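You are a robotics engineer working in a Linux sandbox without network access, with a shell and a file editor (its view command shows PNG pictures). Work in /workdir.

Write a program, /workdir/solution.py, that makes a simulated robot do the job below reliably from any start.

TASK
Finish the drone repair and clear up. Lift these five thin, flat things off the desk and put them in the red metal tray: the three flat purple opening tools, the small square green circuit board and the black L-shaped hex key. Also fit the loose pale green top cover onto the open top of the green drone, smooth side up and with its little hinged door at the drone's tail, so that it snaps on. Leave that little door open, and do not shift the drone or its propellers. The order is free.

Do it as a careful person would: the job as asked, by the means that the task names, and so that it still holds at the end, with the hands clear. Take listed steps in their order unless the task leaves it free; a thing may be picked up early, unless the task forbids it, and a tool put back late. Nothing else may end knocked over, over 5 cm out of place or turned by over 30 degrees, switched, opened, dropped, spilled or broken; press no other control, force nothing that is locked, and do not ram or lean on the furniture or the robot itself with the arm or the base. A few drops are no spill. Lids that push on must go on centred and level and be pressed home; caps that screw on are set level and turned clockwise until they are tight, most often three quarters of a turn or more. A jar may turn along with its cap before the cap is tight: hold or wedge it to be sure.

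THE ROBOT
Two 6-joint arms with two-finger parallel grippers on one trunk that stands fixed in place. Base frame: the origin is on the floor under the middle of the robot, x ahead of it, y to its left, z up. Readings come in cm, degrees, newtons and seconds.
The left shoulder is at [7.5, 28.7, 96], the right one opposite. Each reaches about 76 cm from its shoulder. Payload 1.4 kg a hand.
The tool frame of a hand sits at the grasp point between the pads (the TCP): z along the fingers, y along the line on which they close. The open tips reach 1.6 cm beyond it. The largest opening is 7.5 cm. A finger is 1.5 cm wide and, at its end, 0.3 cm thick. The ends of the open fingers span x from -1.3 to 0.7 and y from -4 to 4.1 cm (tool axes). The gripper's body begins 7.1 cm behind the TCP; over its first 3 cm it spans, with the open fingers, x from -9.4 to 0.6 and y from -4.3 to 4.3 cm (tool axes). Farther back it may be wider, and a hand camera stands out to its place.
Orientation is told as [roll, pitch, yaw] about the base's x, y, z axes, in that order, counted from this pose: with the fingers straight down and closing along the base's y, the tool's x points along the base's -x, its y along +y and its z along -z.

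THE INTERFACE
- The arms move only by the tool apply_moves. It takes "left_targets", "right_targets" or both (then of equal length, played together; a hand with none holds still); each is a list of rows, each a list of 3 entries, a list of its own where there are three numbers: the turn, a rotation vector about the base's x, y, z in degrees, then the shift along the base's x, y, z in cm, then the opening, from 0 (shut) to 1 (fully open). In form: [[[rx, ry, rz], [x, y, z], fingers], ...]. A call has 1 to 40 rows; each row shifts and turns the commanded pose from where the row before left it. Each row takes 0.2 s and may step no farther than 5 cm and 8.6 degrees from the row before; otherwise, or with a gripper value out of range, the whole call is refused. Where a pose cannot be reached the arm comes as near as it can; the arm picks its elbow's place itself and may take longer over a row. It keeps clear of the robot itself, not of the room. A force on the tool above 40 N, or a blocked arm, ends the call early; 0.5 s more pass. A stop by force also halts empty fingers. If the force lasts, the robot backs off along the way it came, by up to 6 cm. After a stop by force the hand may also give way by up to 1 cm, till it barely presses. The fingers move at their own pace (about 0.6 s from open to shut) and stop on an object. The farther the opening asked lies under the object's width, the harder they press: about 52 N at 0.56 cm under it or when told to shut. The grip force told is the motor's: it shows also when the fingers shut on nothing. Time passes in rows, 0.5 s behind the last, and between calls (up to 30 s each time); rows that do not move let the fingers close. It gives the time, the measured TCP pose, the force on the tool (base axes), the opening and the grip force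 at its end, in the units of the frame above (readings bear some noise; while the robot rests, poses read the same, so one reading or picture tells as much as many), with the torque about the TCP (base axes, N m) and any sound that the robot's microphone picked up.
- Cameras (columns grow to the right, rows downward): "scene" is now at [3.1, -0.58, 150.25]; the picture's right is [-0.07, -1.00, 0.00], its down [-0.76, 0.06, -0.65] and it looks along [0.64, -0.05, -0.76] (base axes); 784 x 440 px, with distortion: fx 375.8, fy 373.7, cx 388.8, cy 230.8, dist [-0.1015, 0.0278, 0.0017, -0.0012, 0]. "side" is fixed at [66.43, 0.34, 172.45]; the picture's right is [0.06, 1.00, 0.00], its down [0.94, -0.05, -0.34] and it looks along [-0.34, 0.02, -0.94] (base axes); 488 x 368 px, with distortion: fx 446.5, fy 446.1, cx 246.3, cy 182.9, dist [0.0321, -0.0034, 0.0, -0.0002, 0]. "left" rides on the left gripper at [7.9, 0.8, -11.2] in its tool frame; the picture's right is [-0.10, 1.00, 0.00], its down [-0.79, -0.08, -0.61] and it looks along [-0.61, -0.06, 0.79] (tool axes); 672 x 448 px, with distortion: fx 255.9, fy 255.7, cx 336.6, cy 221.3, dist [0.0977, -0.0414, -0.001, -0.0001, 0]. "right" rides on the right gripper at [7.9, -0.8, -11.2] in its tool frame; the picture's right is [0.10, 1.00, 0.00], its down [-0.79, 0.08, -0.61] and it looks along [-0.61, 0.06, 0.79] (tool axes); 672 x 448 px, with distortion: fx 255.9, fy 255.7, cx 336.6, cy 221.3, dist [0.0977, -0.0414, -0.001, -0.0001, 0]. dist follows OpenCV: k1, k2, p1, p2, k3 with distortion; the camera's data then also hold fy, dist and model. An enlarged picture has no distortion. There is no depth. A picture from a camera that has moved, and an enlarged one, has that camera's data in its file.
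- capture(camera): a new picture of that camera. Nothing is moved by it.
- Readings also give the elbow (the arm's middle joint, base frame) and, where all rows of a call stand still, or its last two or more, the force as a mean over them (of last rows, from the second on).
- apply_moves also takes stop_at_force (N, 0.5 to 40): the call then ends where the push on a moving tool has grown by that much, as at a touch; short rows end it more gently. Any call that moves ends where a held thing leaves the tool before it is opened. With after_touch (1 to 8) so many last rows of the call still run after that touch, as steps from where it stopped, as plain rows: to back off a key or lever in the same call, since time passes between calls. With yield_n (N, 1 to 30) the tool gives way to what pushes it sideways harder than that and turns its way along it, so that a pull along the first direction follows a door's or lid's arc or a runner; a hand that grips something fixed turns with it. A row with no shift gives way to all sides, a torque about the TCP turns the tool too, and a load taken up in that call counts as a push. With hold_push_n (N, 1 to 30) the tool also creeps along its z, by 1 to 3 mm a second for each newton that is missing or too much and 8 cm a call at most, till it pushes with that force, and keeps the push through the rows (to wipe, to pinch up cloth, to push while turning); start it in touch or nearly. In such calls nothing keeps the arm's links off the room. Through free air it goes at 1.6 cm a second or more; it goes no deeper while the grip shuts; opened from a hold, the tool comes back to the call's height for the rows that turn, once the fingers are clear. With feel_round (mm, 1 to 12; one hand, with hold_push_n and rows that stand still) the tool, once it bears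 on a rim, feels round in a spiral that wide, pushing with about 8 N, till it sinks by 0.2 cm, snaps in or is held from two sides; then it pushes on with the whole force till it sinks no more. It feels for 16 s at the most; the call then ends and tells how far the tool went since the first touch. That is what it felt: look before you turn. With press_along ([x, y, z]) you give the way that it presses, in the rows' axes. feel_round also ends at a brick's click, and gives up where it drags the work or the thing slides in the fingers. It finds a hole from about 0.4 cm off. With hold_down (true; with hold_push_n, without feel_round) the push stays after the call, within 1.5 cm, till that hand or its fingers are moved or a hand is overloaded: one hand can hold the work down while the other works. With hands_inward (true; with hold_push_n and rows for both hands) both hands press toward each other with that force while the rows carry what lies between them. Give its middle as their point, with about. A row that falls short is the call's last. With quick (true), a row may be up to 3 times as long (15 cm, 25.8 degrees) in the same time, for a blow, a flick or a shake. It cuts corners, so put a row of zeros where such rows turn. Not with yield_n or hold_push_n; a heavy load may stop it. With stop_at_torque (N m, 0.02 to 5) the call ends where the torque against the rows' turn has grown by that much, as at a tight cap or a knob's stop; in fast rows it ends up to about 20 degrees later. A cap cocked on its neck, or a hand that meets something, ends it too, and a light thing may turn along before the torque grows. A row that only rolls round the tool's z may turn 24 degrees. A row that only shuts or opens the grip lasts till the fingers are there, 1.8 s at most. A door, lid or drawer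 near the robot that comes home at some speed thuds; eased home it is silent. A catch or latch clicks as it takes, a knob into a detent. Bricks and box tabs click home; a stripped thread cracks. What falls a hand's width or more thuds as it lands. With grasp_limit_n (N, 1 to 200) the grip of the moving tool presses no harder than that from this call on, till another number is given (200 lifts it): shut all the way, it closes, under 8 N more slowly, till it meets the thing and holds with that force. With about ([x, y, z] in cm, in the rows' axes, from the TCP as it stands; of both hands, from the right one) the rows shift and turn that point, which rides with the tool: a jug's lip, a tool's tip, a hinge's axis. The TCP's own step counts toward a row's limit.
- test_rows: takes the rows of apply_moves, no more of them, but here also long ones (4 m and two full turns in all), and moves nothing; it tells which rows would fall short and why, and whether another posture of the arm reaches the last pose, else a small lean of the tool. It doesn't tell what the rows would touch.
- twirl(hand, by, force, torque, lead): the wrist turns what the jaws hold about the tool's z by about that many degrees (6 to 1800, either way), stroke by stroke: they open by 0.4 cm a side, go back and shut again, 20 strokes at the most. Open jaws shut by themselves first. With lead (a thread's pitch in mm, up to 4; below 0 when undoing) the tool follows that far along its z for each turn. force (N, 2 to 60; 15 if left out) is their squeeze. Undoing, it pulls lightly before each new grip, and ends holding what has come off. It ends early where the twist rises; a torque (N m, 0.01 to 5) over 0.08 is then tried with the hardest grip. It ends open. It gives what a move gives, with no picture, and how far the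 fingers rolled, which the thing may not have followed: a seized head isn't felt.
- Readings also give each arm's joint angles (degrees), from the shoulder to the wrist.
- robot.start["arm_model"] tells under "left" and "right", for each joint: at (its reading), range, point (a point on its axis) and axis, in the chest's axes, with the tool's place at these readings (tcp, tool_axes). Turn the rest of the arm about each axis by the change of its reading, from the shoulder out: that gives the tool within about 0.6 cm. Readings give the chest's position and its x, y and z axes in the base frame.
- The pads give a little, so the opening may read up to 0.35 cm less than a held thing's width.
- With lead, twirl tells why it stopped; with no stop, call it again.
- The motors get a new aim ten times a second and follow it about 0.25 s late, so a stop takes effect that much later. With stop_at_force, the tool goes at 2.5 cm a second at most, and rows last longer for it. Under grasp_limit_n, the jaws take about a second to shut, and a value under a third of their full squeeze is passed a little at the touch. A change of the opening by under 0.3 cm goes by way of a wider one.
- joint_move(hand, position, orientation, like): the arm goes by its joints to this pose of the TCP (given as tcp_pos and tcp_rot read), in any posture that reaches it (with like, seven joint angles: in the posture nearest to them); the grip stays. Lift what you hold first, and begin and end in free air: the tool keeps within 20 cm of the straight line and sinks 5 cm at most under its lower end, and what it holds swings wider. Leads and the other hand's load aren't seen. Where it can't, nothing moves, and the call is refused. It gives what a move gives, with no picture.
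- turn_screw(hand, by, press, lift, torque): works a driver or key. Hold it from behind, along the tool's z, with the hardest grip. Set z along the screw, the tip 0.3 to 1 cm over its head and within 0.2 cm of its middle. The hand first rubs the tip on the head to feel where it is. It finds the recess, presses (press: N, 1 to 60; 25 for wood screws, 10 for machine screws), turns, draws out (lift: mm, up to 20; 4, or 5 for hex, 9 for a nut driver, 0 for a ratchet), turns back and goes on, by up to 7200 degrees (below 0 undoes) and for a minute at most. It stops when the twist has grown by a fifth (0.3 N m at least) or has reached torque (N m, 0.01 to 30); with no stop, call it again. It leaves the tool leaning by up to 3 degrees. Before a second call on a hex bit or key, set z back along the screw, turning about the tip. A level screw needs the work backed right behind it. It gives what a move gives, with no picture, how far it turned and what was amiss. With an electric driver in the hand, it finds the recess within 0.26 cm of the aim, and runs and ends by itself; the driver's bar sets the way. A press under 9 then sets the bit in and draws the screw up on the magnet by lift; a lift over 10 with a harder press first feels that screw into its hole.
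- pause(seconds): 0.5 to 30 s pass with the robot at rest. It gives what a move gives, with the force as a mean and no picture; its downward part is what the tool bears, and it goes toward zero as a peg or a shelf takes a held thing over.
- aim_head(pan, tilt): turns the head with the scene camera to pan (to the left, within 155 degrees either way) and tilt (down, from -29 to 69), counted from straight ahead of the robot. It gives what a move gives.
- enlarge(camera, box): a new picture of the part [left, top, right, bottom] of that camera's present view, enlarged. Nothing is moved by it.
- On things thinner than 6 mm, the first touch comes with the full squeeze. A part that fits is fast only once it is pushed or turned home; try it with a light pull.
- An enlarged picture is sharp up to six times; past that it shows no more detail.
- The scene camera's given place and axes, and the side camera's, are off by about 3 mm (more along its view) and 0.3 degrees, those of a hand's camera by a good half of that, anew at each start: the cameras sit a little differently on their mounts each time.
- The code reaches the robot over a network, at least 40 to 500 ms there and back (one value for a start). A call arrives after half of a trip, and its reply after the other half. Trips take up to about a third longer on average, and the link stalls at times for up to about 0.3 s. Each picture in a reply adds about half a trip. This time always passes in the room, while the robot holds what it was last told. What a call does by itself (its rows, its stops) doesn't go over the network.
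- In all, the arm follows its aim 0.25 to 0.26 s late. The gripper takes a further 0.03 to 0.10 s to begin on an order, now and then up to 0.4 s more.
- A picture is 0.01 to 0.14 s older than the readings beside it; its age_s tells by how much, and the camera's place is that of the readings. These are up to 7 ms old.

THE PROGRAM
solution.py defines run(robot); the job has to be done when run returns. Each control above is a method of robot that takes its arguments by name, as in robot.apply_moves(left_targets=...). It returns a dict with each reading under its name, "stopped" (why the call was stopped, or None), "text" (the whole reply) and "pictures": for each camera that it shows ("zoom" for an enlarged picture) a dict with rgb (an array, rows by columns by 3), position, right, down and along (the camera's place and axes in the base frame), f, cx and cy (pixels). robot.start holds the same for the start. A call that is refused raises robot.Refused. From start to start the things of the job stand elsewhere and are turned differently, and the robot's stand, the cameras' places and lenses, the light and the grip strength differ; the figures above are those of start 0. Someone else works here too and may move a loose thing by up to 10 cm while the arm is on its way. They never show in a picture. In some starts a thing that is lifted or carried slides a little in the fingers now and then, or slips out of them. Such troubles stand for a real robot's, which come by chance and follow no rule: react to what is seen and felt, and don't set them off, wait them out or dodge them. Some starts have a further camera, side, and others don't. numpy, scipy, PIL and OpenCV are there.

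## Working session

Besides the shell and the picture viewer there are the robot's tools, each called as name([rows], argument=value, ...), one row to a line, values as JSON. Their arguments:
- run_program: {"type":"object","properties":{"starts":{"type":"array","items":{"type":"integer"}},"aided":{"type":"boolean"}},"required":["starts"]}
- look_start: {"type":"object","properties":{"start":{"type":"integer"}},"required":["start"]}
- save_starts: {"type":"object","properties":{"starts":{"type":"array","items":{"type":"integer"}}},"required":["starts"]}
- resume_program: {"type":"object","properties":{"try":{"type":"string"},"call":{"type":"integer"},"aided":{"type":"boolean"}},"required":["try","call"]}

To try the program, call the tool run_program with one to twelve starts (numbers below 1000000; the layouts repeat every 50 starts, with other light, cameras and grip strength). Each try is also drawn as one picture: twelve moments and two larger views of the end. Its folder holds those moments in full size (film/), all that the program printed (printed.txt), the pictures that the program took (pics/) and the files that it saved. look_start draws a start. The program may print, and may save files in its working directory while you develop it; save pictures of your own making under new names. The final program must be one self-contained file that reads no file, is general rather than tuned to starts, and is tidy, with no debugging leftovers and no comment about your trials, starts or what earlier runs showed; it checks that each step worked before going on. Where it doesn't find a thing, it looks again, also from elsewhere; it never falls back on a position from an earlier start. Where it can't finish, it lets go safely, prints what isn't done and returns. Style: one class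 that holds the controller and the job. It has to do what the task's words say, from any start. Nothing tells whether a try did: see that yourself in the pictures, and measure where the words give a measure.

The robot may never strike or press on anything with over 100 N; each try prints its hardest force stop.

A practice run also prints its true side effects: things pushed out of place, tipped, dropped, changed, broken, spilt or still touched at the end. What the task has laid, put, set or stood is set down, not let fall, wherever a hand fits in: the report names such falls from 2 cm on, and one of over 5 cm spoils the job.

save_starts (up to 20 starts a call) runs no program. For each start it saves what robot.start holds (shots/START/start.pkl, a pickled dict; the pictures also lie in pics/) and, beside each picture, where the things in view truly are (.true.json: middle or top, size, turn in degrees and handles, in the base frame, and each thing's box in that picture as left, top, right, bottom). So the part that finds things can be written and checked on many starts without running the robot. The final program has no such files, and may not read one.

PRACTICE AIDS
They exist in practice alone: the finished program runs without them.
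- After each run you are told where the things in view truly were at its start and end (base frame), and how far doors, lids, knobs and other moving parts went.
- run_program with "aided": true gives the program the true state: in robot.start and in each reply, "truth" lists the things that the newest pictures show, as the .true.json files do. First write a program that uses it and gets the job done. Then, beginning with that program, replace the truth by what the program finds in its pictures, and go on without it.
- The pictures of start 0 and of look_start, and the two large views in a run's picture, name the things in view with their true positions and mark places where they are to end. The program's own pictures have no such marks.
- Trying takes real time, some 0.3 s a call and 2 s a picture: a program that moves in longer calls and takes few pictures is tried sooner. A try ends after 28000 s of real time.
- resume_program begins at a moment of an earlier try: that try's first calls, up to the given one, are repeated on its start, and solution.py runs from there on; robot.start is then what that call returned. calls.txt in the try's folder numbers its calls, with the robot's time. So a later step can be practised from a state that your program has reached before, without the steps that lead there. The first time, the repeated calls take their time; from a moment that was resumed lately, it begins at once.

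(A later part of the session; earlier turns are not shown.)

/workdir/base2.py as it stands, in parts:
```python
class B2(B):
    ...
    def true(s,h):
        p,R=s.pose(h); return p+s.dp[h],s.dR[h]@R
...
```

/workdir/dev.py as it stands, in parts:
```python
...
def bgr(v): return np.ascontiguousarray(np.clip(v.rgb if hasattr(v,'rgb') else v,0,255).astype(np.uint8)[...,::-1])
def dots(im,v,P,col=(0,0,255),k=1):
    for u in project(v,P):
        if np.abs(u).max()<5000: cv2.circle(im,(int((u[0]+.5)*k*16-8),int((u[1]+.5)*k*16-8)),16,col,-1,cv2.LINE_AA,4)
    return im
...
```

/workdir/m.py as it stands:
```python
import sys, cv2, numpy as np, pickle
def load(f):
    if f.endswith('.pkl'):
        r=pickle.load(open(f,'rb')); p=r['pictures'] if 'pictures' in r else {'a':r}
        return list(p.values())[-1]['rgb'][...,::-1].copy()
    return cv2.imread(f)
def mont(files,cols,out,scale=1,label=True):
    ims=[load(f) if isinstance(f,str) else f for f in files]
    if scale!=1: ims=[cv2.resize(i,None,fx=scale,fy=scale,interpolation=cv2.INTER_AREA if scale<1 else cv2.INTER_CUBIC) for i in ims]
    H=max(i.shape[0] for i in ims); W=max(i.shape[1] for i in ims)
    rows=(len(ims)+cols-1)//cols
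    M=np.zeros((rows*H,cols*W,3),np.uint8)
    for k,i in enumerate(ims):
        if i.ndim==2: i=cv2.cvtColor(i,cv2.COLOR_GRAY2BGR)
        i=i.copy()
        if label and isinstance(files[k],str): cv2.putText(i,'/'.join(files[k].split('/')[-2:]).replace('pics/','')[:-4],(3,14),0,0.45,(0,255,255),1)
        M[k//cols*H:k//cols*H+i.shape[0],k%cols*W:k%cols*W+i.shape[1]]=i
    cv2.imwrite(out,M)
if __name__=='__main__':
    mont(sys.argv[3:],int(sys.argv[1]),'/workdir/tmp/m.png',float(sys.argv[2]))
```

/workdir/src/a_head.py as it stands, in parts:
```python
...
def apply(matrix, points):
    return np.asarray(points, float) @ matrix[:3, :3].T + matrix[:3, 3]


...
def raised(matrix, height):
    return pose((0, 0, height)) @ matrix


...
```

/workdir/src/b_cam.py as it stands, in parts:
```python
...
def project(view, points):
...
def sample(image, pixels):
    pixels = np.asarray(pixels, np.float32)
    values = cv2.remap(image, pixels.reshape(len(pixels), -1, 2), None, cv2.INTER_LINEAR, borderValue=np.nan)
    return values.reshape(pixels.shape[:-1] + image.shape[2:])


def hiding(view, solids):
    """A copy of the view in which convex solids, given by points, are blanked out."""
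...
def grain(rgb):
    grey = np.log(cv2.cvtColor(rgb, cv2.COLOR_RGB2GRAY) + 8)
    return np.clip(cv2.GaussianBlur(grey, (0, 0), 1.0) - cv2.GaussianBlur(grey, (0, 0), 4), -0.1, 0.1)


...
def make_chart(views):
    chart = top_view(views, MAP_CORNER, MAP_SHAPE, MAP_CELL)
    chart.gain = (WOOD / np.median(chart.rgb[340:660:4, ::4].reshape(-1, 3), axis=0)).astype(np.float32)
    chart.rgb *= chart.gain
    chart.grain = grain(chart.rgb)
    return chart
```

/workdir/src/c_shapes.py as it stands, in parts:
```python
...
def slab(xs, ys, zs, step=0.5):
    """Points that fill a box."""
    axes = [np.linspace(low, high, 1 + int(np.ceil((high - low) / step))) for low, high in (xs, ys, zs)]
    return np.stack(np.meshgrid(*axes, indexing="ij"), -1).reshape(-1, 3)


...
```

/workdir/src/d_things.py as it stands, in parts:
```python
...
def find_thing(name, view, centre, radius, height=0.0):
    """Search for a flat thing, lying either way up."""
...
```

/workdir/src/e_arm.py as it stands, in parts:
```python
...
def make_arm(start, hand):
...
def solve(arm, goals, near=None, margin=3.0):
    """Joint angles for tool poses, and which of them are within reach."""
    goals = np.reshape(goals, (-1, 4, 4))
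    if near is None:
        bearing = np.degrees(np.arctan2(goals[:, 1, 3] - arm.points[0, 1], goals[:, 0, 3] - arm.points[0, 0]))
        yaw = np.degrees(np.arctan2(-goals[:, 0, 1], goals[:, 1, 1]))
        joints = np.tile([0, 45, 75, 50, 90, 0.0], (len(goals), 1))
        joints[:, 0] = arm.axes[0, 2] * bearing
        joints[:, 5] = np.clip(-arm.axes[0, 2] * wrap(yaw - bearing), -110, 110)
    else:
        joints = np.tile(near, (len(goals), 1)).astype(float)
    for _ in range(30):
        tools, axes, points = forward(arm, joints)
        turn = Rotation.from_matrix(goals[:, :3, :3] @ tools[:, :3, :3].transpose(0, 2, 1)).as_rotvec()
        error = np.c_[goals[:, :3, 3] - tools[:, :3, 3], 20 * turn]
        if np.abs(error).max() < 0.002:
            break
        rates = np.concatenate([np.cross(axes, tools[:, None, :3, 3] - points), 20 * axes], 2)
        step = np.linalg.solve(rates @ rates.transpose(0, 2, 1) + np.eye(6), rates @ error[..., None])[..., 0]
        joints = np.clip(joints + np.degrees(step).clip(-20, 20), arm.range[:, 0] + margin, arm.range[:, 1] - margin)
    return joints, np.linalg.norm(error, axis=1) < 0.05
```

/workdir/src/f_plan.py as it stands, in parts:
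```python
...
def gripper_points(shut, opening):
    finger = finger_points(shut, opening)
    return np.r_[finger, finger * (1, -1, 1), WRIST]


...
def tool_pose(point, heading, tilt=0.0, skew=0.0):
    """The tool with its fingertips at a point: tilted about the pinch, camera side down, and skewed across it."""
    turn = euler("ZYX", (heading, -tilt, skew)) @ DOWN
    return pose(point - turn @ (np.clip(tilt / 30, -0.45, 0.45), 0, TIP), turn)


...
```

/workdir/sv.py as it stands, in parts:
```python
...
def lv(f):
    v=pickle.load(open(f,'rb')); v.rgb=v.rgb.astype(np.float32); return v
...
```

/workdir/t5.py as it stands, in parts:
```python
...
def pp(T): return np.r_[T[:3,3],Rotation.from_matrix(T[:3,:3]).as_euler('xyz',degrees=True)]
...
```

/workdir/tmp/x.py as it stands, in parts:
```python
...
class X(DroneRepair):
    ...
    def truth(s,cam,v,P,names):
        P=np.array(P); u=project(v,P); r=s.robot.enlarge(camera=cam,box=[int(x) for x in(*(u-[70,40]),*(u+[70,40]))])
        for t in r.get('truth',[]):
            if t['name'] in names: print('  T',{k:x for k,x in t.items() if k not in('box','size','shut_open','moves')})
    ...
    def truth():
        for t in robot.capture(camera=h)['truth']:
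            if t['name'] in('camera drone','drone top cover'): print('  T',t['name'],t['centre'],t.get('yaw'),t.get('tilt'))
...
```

```bash
cd /workdir && cat dev.py sv.py t5.py && cat x9.py && ls
```

```text
import glob,pickle,os,time
for f in sorted(glob.glob('/workdir/src/[a-f]_*.py')): exec(compile(open(f).read(),f,'exec'))
from m import mont
def ldv(f):
    r=pickle.load(open(f,'rb')); v=make_view(list(r['pictures'].values())[-1]); v.state=r.get('state'); return v
def chart_of(d):
    c=make_chart([ldv(f) for f in sorted(glob.glob(d+'/map_*.pkl'))]); return c
def truth_of(d): return pickle.load(open(d+'/truth.pkl','rb'))
def bgr(v): return np.ascontiguousarray(np.clip(v.rgb if hasattr(v,'rgb') else v,0,255).astype(np.uint8)[...,::-1])
def dots(im,v,P,col=(0,0,255),k=1):
    for u in project(v,P):
        if np.abs(u).max()<5000: cv2.circle(im,(int((u[0]+.5)*k*16-8),int((u[1]+.5)*k*16-8)),16,col,-1,cv2.LINE_AA,4)
    return im
np.set_printoptions(precision=2,suppress=True,linewidth=170)
from dev import *
import sys
def lv(f):
    v=pickle.load(open(f,'rb')); v.rgb=v.rgb.astype(np.float32); return v
if __name__=='__main__':
    ims=[]
    for f in sys.argv[3:]:
        im=bgr(lv(f)); cv2.putText(im,os.path.basename(f),(3,14),0,0.5,(0,255,255)); ims.append(im)
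    mont(ims,int(sys.argv[1]),'tmp/m.png',float(sys.argv[2]))
from sv import *
def pp(T): return np.r_[T[:3,3],Rotation.from_matrix(T[:3,:3]).as_euler('xyz',degrees=True)]
def fp(a): return pose(a[:3],euler('xyz',a[3:]))
def ov(v,items,box=(220,0,460,300),k=3):
    im=cv2.resize(bgr(v),None,fx=k,fy=k,interpolation=cv2.INTER_CUBIC)
    for T,L,col in items: dots(im,v,apply(T,trace(L)[0]),col,k)
    return im[box[1]*k:box[3]*k,box[0]*k:box[2]*k]
if __name__=='__main__':
    g=lambda n:lv(glob.glob(f'runs/009_start8/l{n:02d}*.v')[0])
    D=fp([44.91,9.62,74.96,0.1,0.08,-105.58]); C2=fp([47.59,24.95,74.95,-1.5,-0.63,-87.22]); H=inverse(g(5).tool)@C2
    R=(0,0,255);Y=(0,255,255)
    ims=[ov(g(1),[(D,DRONE_RIM,R)]),ov(g(6),[(g(6).tool@H,COVER_EDGE+COVER_DOOR,Y)]),ov(g(11),[(D,DRONE_RIM,R),(g(11).tool@H,COVER_EDGE+COVER_DOOR,Y)])]
    mont(ims,3,'tmp/m.png',0.9)
def run(robot):
    s=X(robot); h='left'
    for k in PARK: s.swing(k,PARK[k])
    s.survey(); s.save('chart',s.chart)
    D,qd=find_drone(s.chart,(47,15),28); C,qc=find_cover(s.chart,(47,25),28)
    G=pose((-1.4,0.4,TIP),euler('z',180)@DOWN)
    s.swing(h,raised(D@G,9)); v1=s.look(h,'drone'); D,qd=fit_drone([v1],D,NEARLY_LEVEL); print('D',pp(D),qd)
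    s.swing(h,raised(C@G,9)); v=s.look(h,'hover'); C,qc=fit_cover([v],C)
    s.opening[h]=7.2
    s.line(h,raised(C@G,2.5)); v=s.look(h,'low'); C,qc=fit_cover([v],C)
    s.line(h,raised(C@G,0.8),1)
    s.line(h,raised(C@G,-0.6),0.5)
    s.grip(h,0,grasp_limit_n=25); v=s.look(h,'shut'); C2,qc=fit_cover([v],C,NEARLY_LEVEL)
    H=inverse(s.tool(h))@C2
    s.line(h,raised(s.tool(h),7)); v=s.look(h,'up')
    C3,qc=fit_cover([v],s.tool(h)@H,NEARLY_LEVEL*.3); H2=inverse(s.tool(h))@C3; H=H2
    import os
    k=len(os.listdir('/workdir/tmp/cnt')); open('/workdir/tmp/cnt/%d'%k,'w')
    dx,dy,da=[(0.3,-.05,0),(1.1,-.05,0),(.7,.3,0),(.7,-.45,0),(.7,-.05,4),(.7,-.05,-5),(0,0,0),(1.4,0,0)][k%8]; print('offset',dx,dy,da)
    SEAT=pose((dx,dy,3.1),euler('xyz',[-2,-3.2,da]))
    goal=D@SEAT@inverse(H)
    s.line(h,raised(goal,2.5)); v=s.look(h,'over')
    s.line(h,raised(goal,1.0),1); s.settle(h,raised(goal,0.4)); s.settle(h,raised(goal,0.1),n=2)
    v=s.look(h,'p'); print('rel',pp(inverse(D)@s.tool(h)@H),s.state[h+'_force'])
    s.grip(h,6.3)
    def see(n):
        v=s.look(h,n); Cn,q=fit_cover([v],D@SEAT,NEARLY_LEVEL*.3); print(n,'seen',pp(inverse(D)@Cn),'%.2f'%q); return v
    def truth():
        for t in robot.capture(camera=h)['truth']:
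            if t['name'] in('camera drone','drone top cover'): print('  T',t['name'],t['centre'],t.get('yaw'),t.get('tilt'))
    s.line(h,raised(s.tool(h),5)); see('after')
    s.grip(h,1.5)
    P=D@pose((0.3,0,4.5+TIP),euler('z',180)@DOWN)
    s.line(h,raised(P,1.0)); s.line(h,raised(P,0.3),0.5); tot=0
    for d in(.4,.3,.3,.5,.7,.8):
        s.send(h,[pose((0,0,-z)) for z in np.linspace(0,d,5)]); tot+=d
        if s.extra(): break
    print('press',tot,pp(inverse(D)@s.tool(h))[:3],s.state[h+'_force'])
    s.send(h,[pose((0,0,z)) for z in np.linspace(0,tot+1,8)])
    s.line(h,raised(s.tool(h),3)); s.grip(h,7.5); see('end'); truth()
__pycache__
base.py
base2.py
dev.py
fitm.py
geo.py
kin.py
lst.py
m.py
mk.sh
mont.py
pics
refit.py
runs
shots
solution.py
src
start0
sv.py
t1.py
t2.py
t3.py
t4.py
t5.py
t6.py
t7.py
t8.py
t9.py
tmp
vis.py
x1.py
x2.py
x3.py
x4.py
x5.py
x6.py
x7.py
x8.py
x9.py
xbase.py
```

View /workdir/start0/pics/000_scene.png

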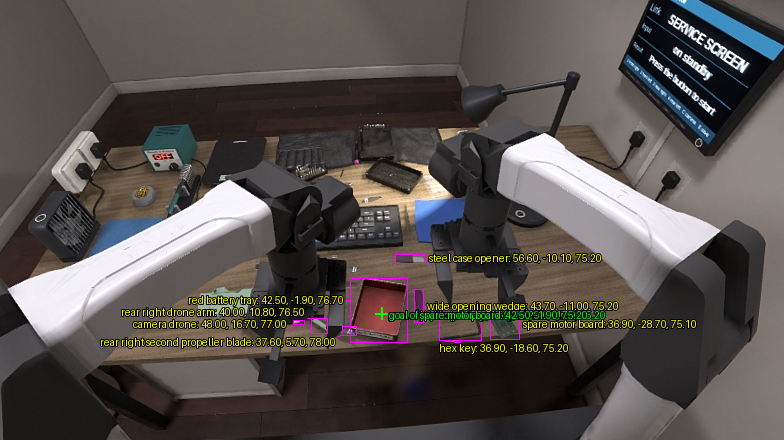

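```bash
cd /workdir && cat m.py && python3 -c "
from sv import *
ims=[]
for i in (1,4,6,8):
    c=lv(f'tmp/chart{i}.v'); im=bgr(c)[120:940,300:2200].copy(); cv2.putText(im,str(i),(5,40),0,1.5,(0,255,255),2); ims.append(im)
mont(ims,2,'tmp/m.png',0.5)
"; python3 -c "
import pickle
for t in pickle.load(open('/workdir/runs/006_start1/truth.pkl','rb')): print(t)
" | cut -c1-260 | head -40
```

```text
import sys, cv2, numpy as np, pickle
def load(f):
    if f.endswith('.pkl'):
        r=pickle.load(open(f,'rb')); p=r['pictures'] if 'pictures' in r else {'a':r}
        return list(p.values())[-1]['rgb'][...,::-1].copy()
    return cv2.imread(f)
def mont(files,cols,out,scale=1,label=True):
    ims=[load(f) if isinstance(f,str) else f for f in files]
    if scale!=1: ims=[cv2.resize(i,None,fx=scale,fy=scale,interpolation=cv2.INTER_AREA if scale<1 else cv2.INTER_CUBIC) for i in ims]
    H=max(i.shape[0] for i in ims); W=max(i.shape[1] for i in ims)
    rows=(len(ims)+cols-1)//cols
    M=np.zeros((rows*H,cols*W,3),np.uint8)
    for k,i in enumerate(ims):
        if i.ndim==2: i=cv2.cvtColor(i,cv2.COLOR_GRAY2BGR)
        i=i.copy()
        if label and isinstance(files[k],str): cv2.putText(i,'/'.join(files[k].split('/')[-2:]).replace('pics/','')[:-4],(3,14),0,0.45,(0,255,255),1)
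        M[k//cols*H:k//cols*H+i.shape[0],k%cols*W:k%cols*W+i.shape[1]]=i
    cv2.imwrite(out,M)
if __name__=='__main__':
    mont(sys.argv[3:],int(sys.argv[1]),'/workdir/tmp/m.png',float(sys.argv[2]))
hex key
red battery tray
wide opening wedge
pry tool
steel case opener
spare motor board
camera drone
front left motor
front left first propeller blade
front left second propeller blade
front left drone arm
drone camera
front right first propeller blade
front right motor
front right drone arm
battery door
drone top cover
front right second propeller blade
screw of the front right second propeller blade
screw of the front right first propeller blade
```

View /workdir/tmp/m.png

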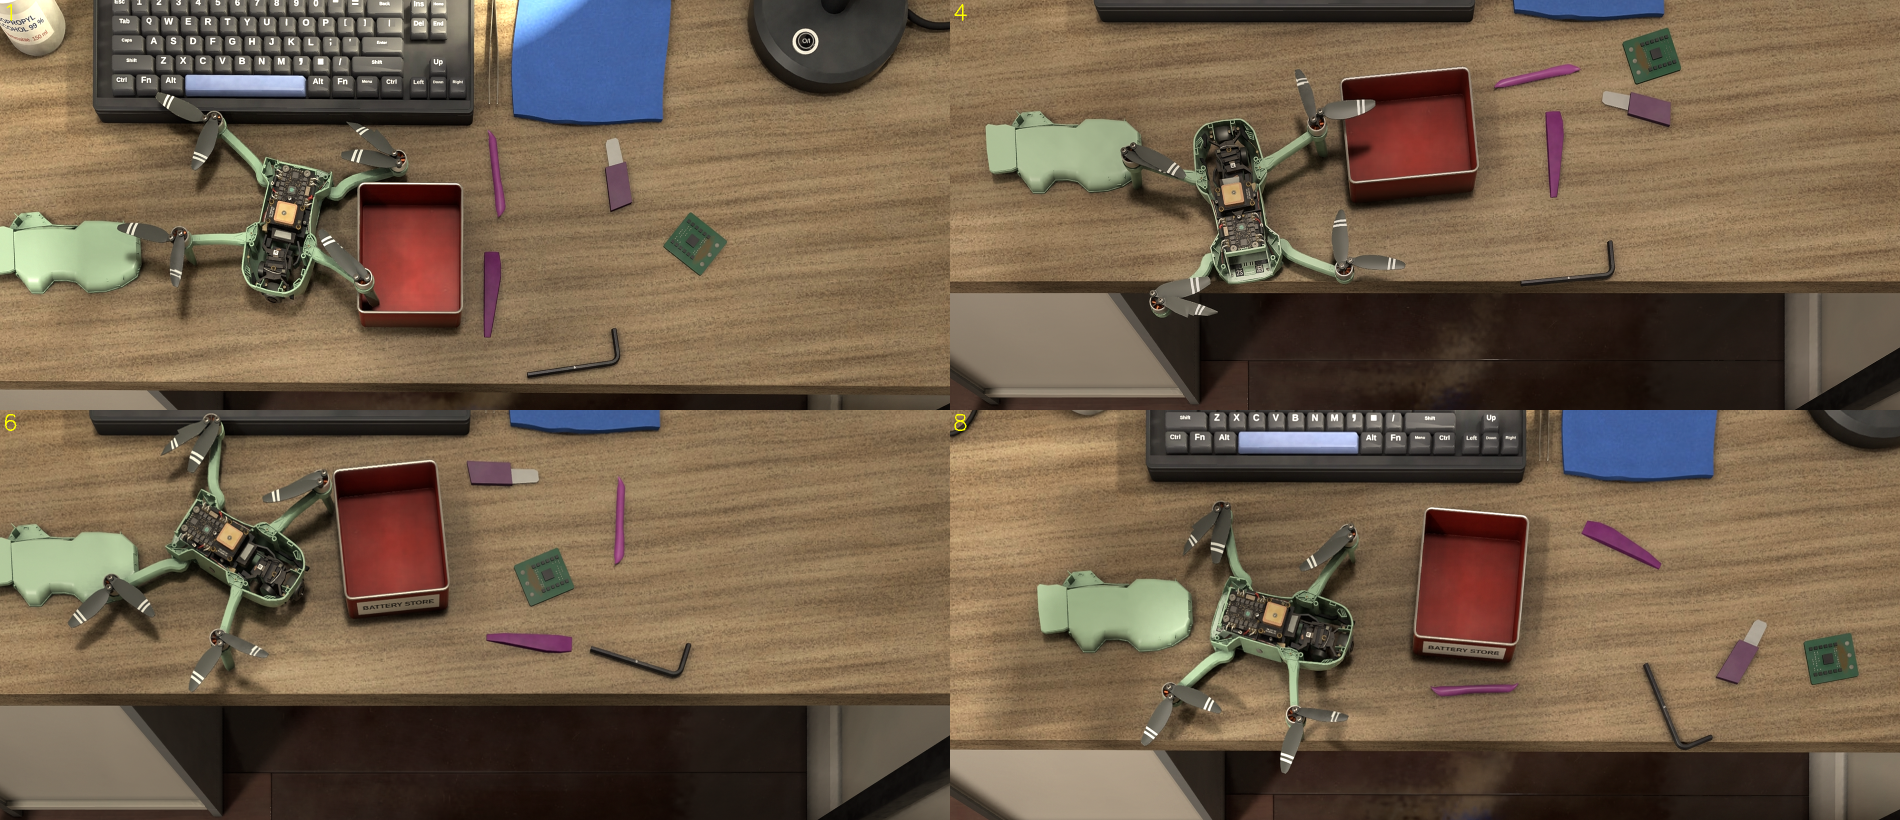

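```bash
cd /workdir && cat > t10.py <<'E'
from t5 import *
ims=[]
for i in range(12):
    c=lv(f'tmp/chart{i}.v'); c.hidden=None
    T,q=find_thing('hex key',c,(47,-15),32)
    v=hiding(c,[apply(T,slab((-5.2,5.2),(-.8,3.8),(0,.5)))])
    T2,q2=find_thing('hex key',v,(47,-15),32)
    print(i,pp(T)[[0,1,5]],'%.2f'%q,pp(T2)[[0,1,5]],'%.2f'%q2, 'key rgb',np.percentile(sample(c.rgb,project(c,apply(raised(T,.3),THINGS['hex key'].inside)))[:,1],[10,50,90]))
    if i in(0,1,5,9):
        im=bgr(c); dots(im,c,apply(T2,THINGS['hex key'].body)); ims.append(im)
mont(ims,2,'tmp/m.png',0.38)
E
python3 t10.py
```

```text
0 [ 35.8  -18.36 -86.25] 0.86 [ 73.3  -32.   -89.98] 0.70 key rgb [21.21 44.26 89.56]
1 [ 31.05 -14.33 -81.7 ] 0.84 [ 24.4  -12.69  89.91] 0.62 key rgb [15.89 67.17 88.34]
2 [ 41.73 -17.33 152.23] 0.85 [ 73.34 -33.81  89.43] 0.64 key rgb [20.53 53.77 74.41]
3 [ 36.47 -22.6   61.51] 0.84 [  28.74  -43.37 -177.62] 0.71 key rgb [16.72 55.33 76.92]
4 [ 39.92 -18.72 -84.83] 0.86 [ 73.4  -33.    89.97] 0.66 key rgb [22.06 38.34 90.62]
5 [ 39.65 -21.87   4.51] 0.87 [  44.25    0.49 -128.68] 0.63 key rgb [22.41 54.48 68.99]
6 [  42.55  -20.44 -107.62] 0.83 [ 73.3  -27.7   90.04] 0.65 key rgb [19.48 33.74 76.29]
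7 [ 40.33 -22.17  87.92] 0.87 [ 24.33 -17.65 -91.08] 0.76 key rgb [16.72 38.36 78.25]
8 [  38.12  -28.21 -157.82] 0.81 [ 29.    15.8  179.97] 0.60 key rgb [32.45 50.95 73.72]
9 [  48.22  -23.33 -176.22] 0.85 [ 73.4  -32.5   90.01] 0.66 key rgb [25.61 43.76 66.95]
10 [32.98 -8.94 84.63] 0.88 [  28.69  -40.67 -176.34] 0.64 key rgb [ 15.47  67.47 105.82]
11 [  46.69  -28.23 -172.44] 0.85 [ 73.3  -38.4   89.93] 0.66 key rgb [23.06 47.08 72.26]
```

View /workdir/tmp/m.png

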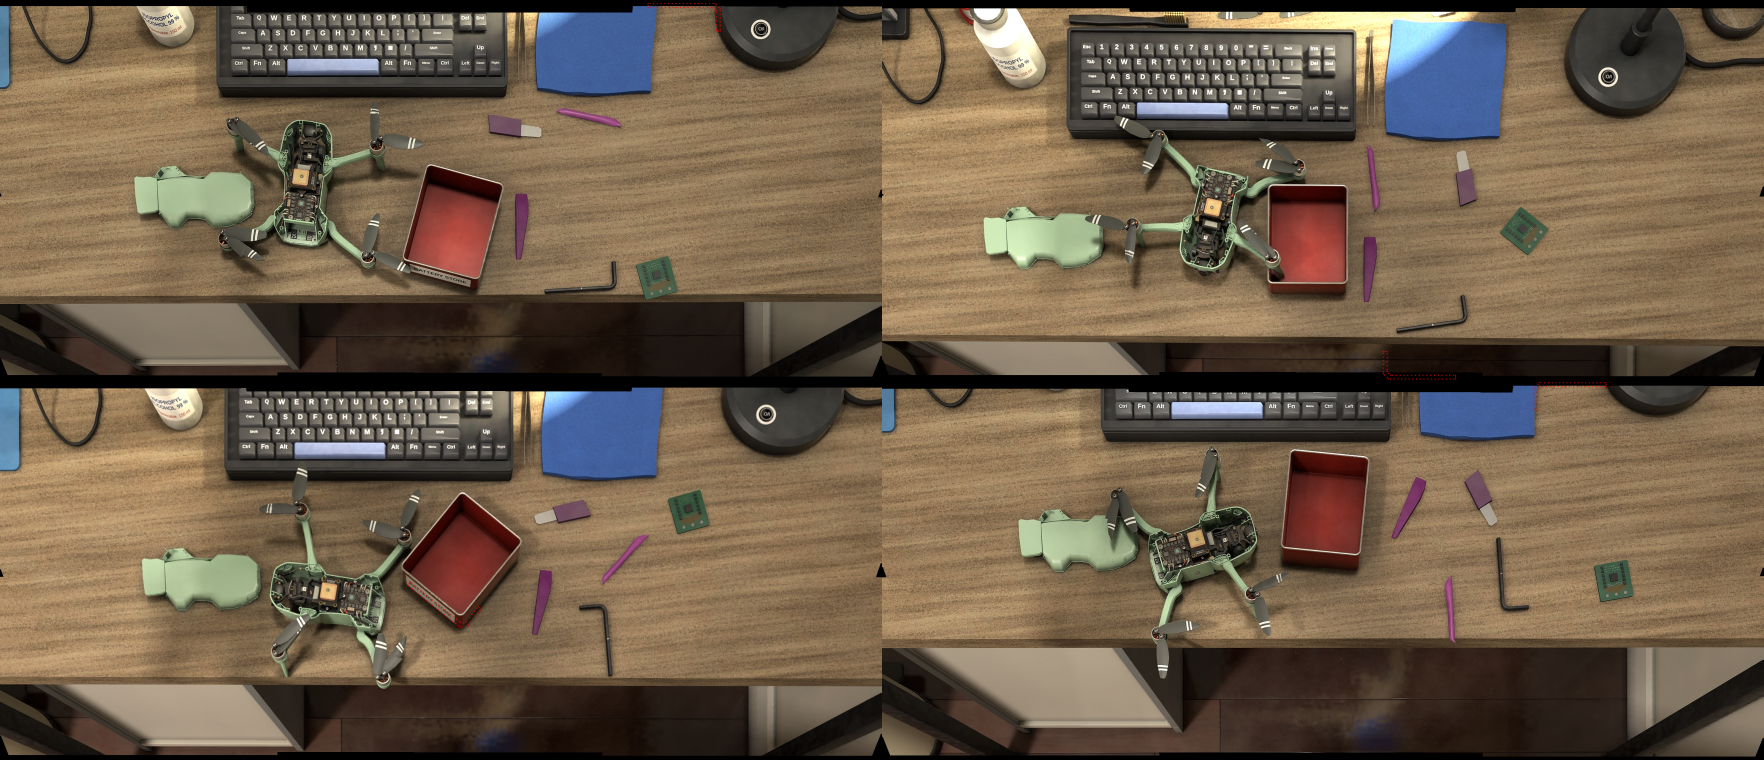

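```bash
cd /workdir && python3 - <<'E'
import re
def sub(f,a,b,n=1):
    s=open(f).read(); assert s.count(a)>=1,(f,a); open(f,'w').write(s.replace(a,b))
sub('src/b_cam.py','''    chart.grain = grain(chart.rgb)
''','''    chart.grain = grain(chart.rgb)
    chart.hidden = cv2.dilate(np.uint8(~chart.seen), np.ones((5, 5)))
''')
sub('src/e_arm.py','joints = np.tile(near, (len(goals), 1)).astype(float)','joints = np.broadcast_to(near, (len(goals), 6))')
E
python3 - <<'E'
import sys; sys.path.insert(0,'/workdir')
from t5 import *
st=pickle.load(open('/workdir/shots/0/start.pkl','rb'))
arm=make_arm(st,'right'); print(arm)
G=np.array([tool_pose(np.array([45+x,y,75.]),h,t) for x in range(-3,4) for y in range(-2,3) for h in range(0,360,15) for t in(-15,0,10,20,30)])
t=time.time(); j,ok=solve(arm,G); print(len(G),ok.mean(),time.time()-t)
print(len(gripper_points(1,2)),len(gripper_points(5.4,7.2)),{k:len(v.body) for k,v in THINGS.items()})
import json
for i in (0,):
    for t in json.load(open(glob.glob(f'/workdir/shots/{i}/**/*scene*.true.json',recursive=True)[0])):
        if isinstance(t,dict): print(t['name'],t.get('size'))
E
```

```text
namespace(used=array([ True,  True, False,  True,  True,  True,  True]), at=array([27.93, 10.16, 87.4 , 81.76, 90.13, 27.76]), range=array([[-148.,  173.],
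       [ -88.,  118.],
       [   2.,  175.],
       [ -88.,   88.],
       [   2.,  178.],
       [-118.,  118.]]), points=array([[  6.  , -30.  ,  91.92],
       [  7.77, -29.06,  96.01],
       [ 11.88, -26.88, 122.  ],
       [ 34.04, -15.13, 124.72],
       [ 37.6 , -13.24, 117.36],
       [ 34.15, -15.08, 113.79]]), tool=array([[ -1.  ,  -0.  ,   0.01,  29.9 ],
       [ -0.  ,   1.  ,   0.  , -15.05],
       [ -0.01,   0.  ,  -1.  , 100.64],
       [  0.  ,   0.  ,   0.  ,   1.  ]]), axes=array([[ 0.  ,  0.  ,  1.  ],
       [-0.47,  0.88,  0.  ],
       [-0.47,  0.88,  0.  ],
       [-0.47,  0.88,  0.  ],
       [-0.88, -0.47, -0.01],
       [ 0.01,  0.  , -1.  ]]))
4200 0.5297619047619048 1.7520875930786133
607 697 {'board': 42, 'case opener': 54, 'wedge': 44, 'pry tool': 44, 'hex key': 59}
```

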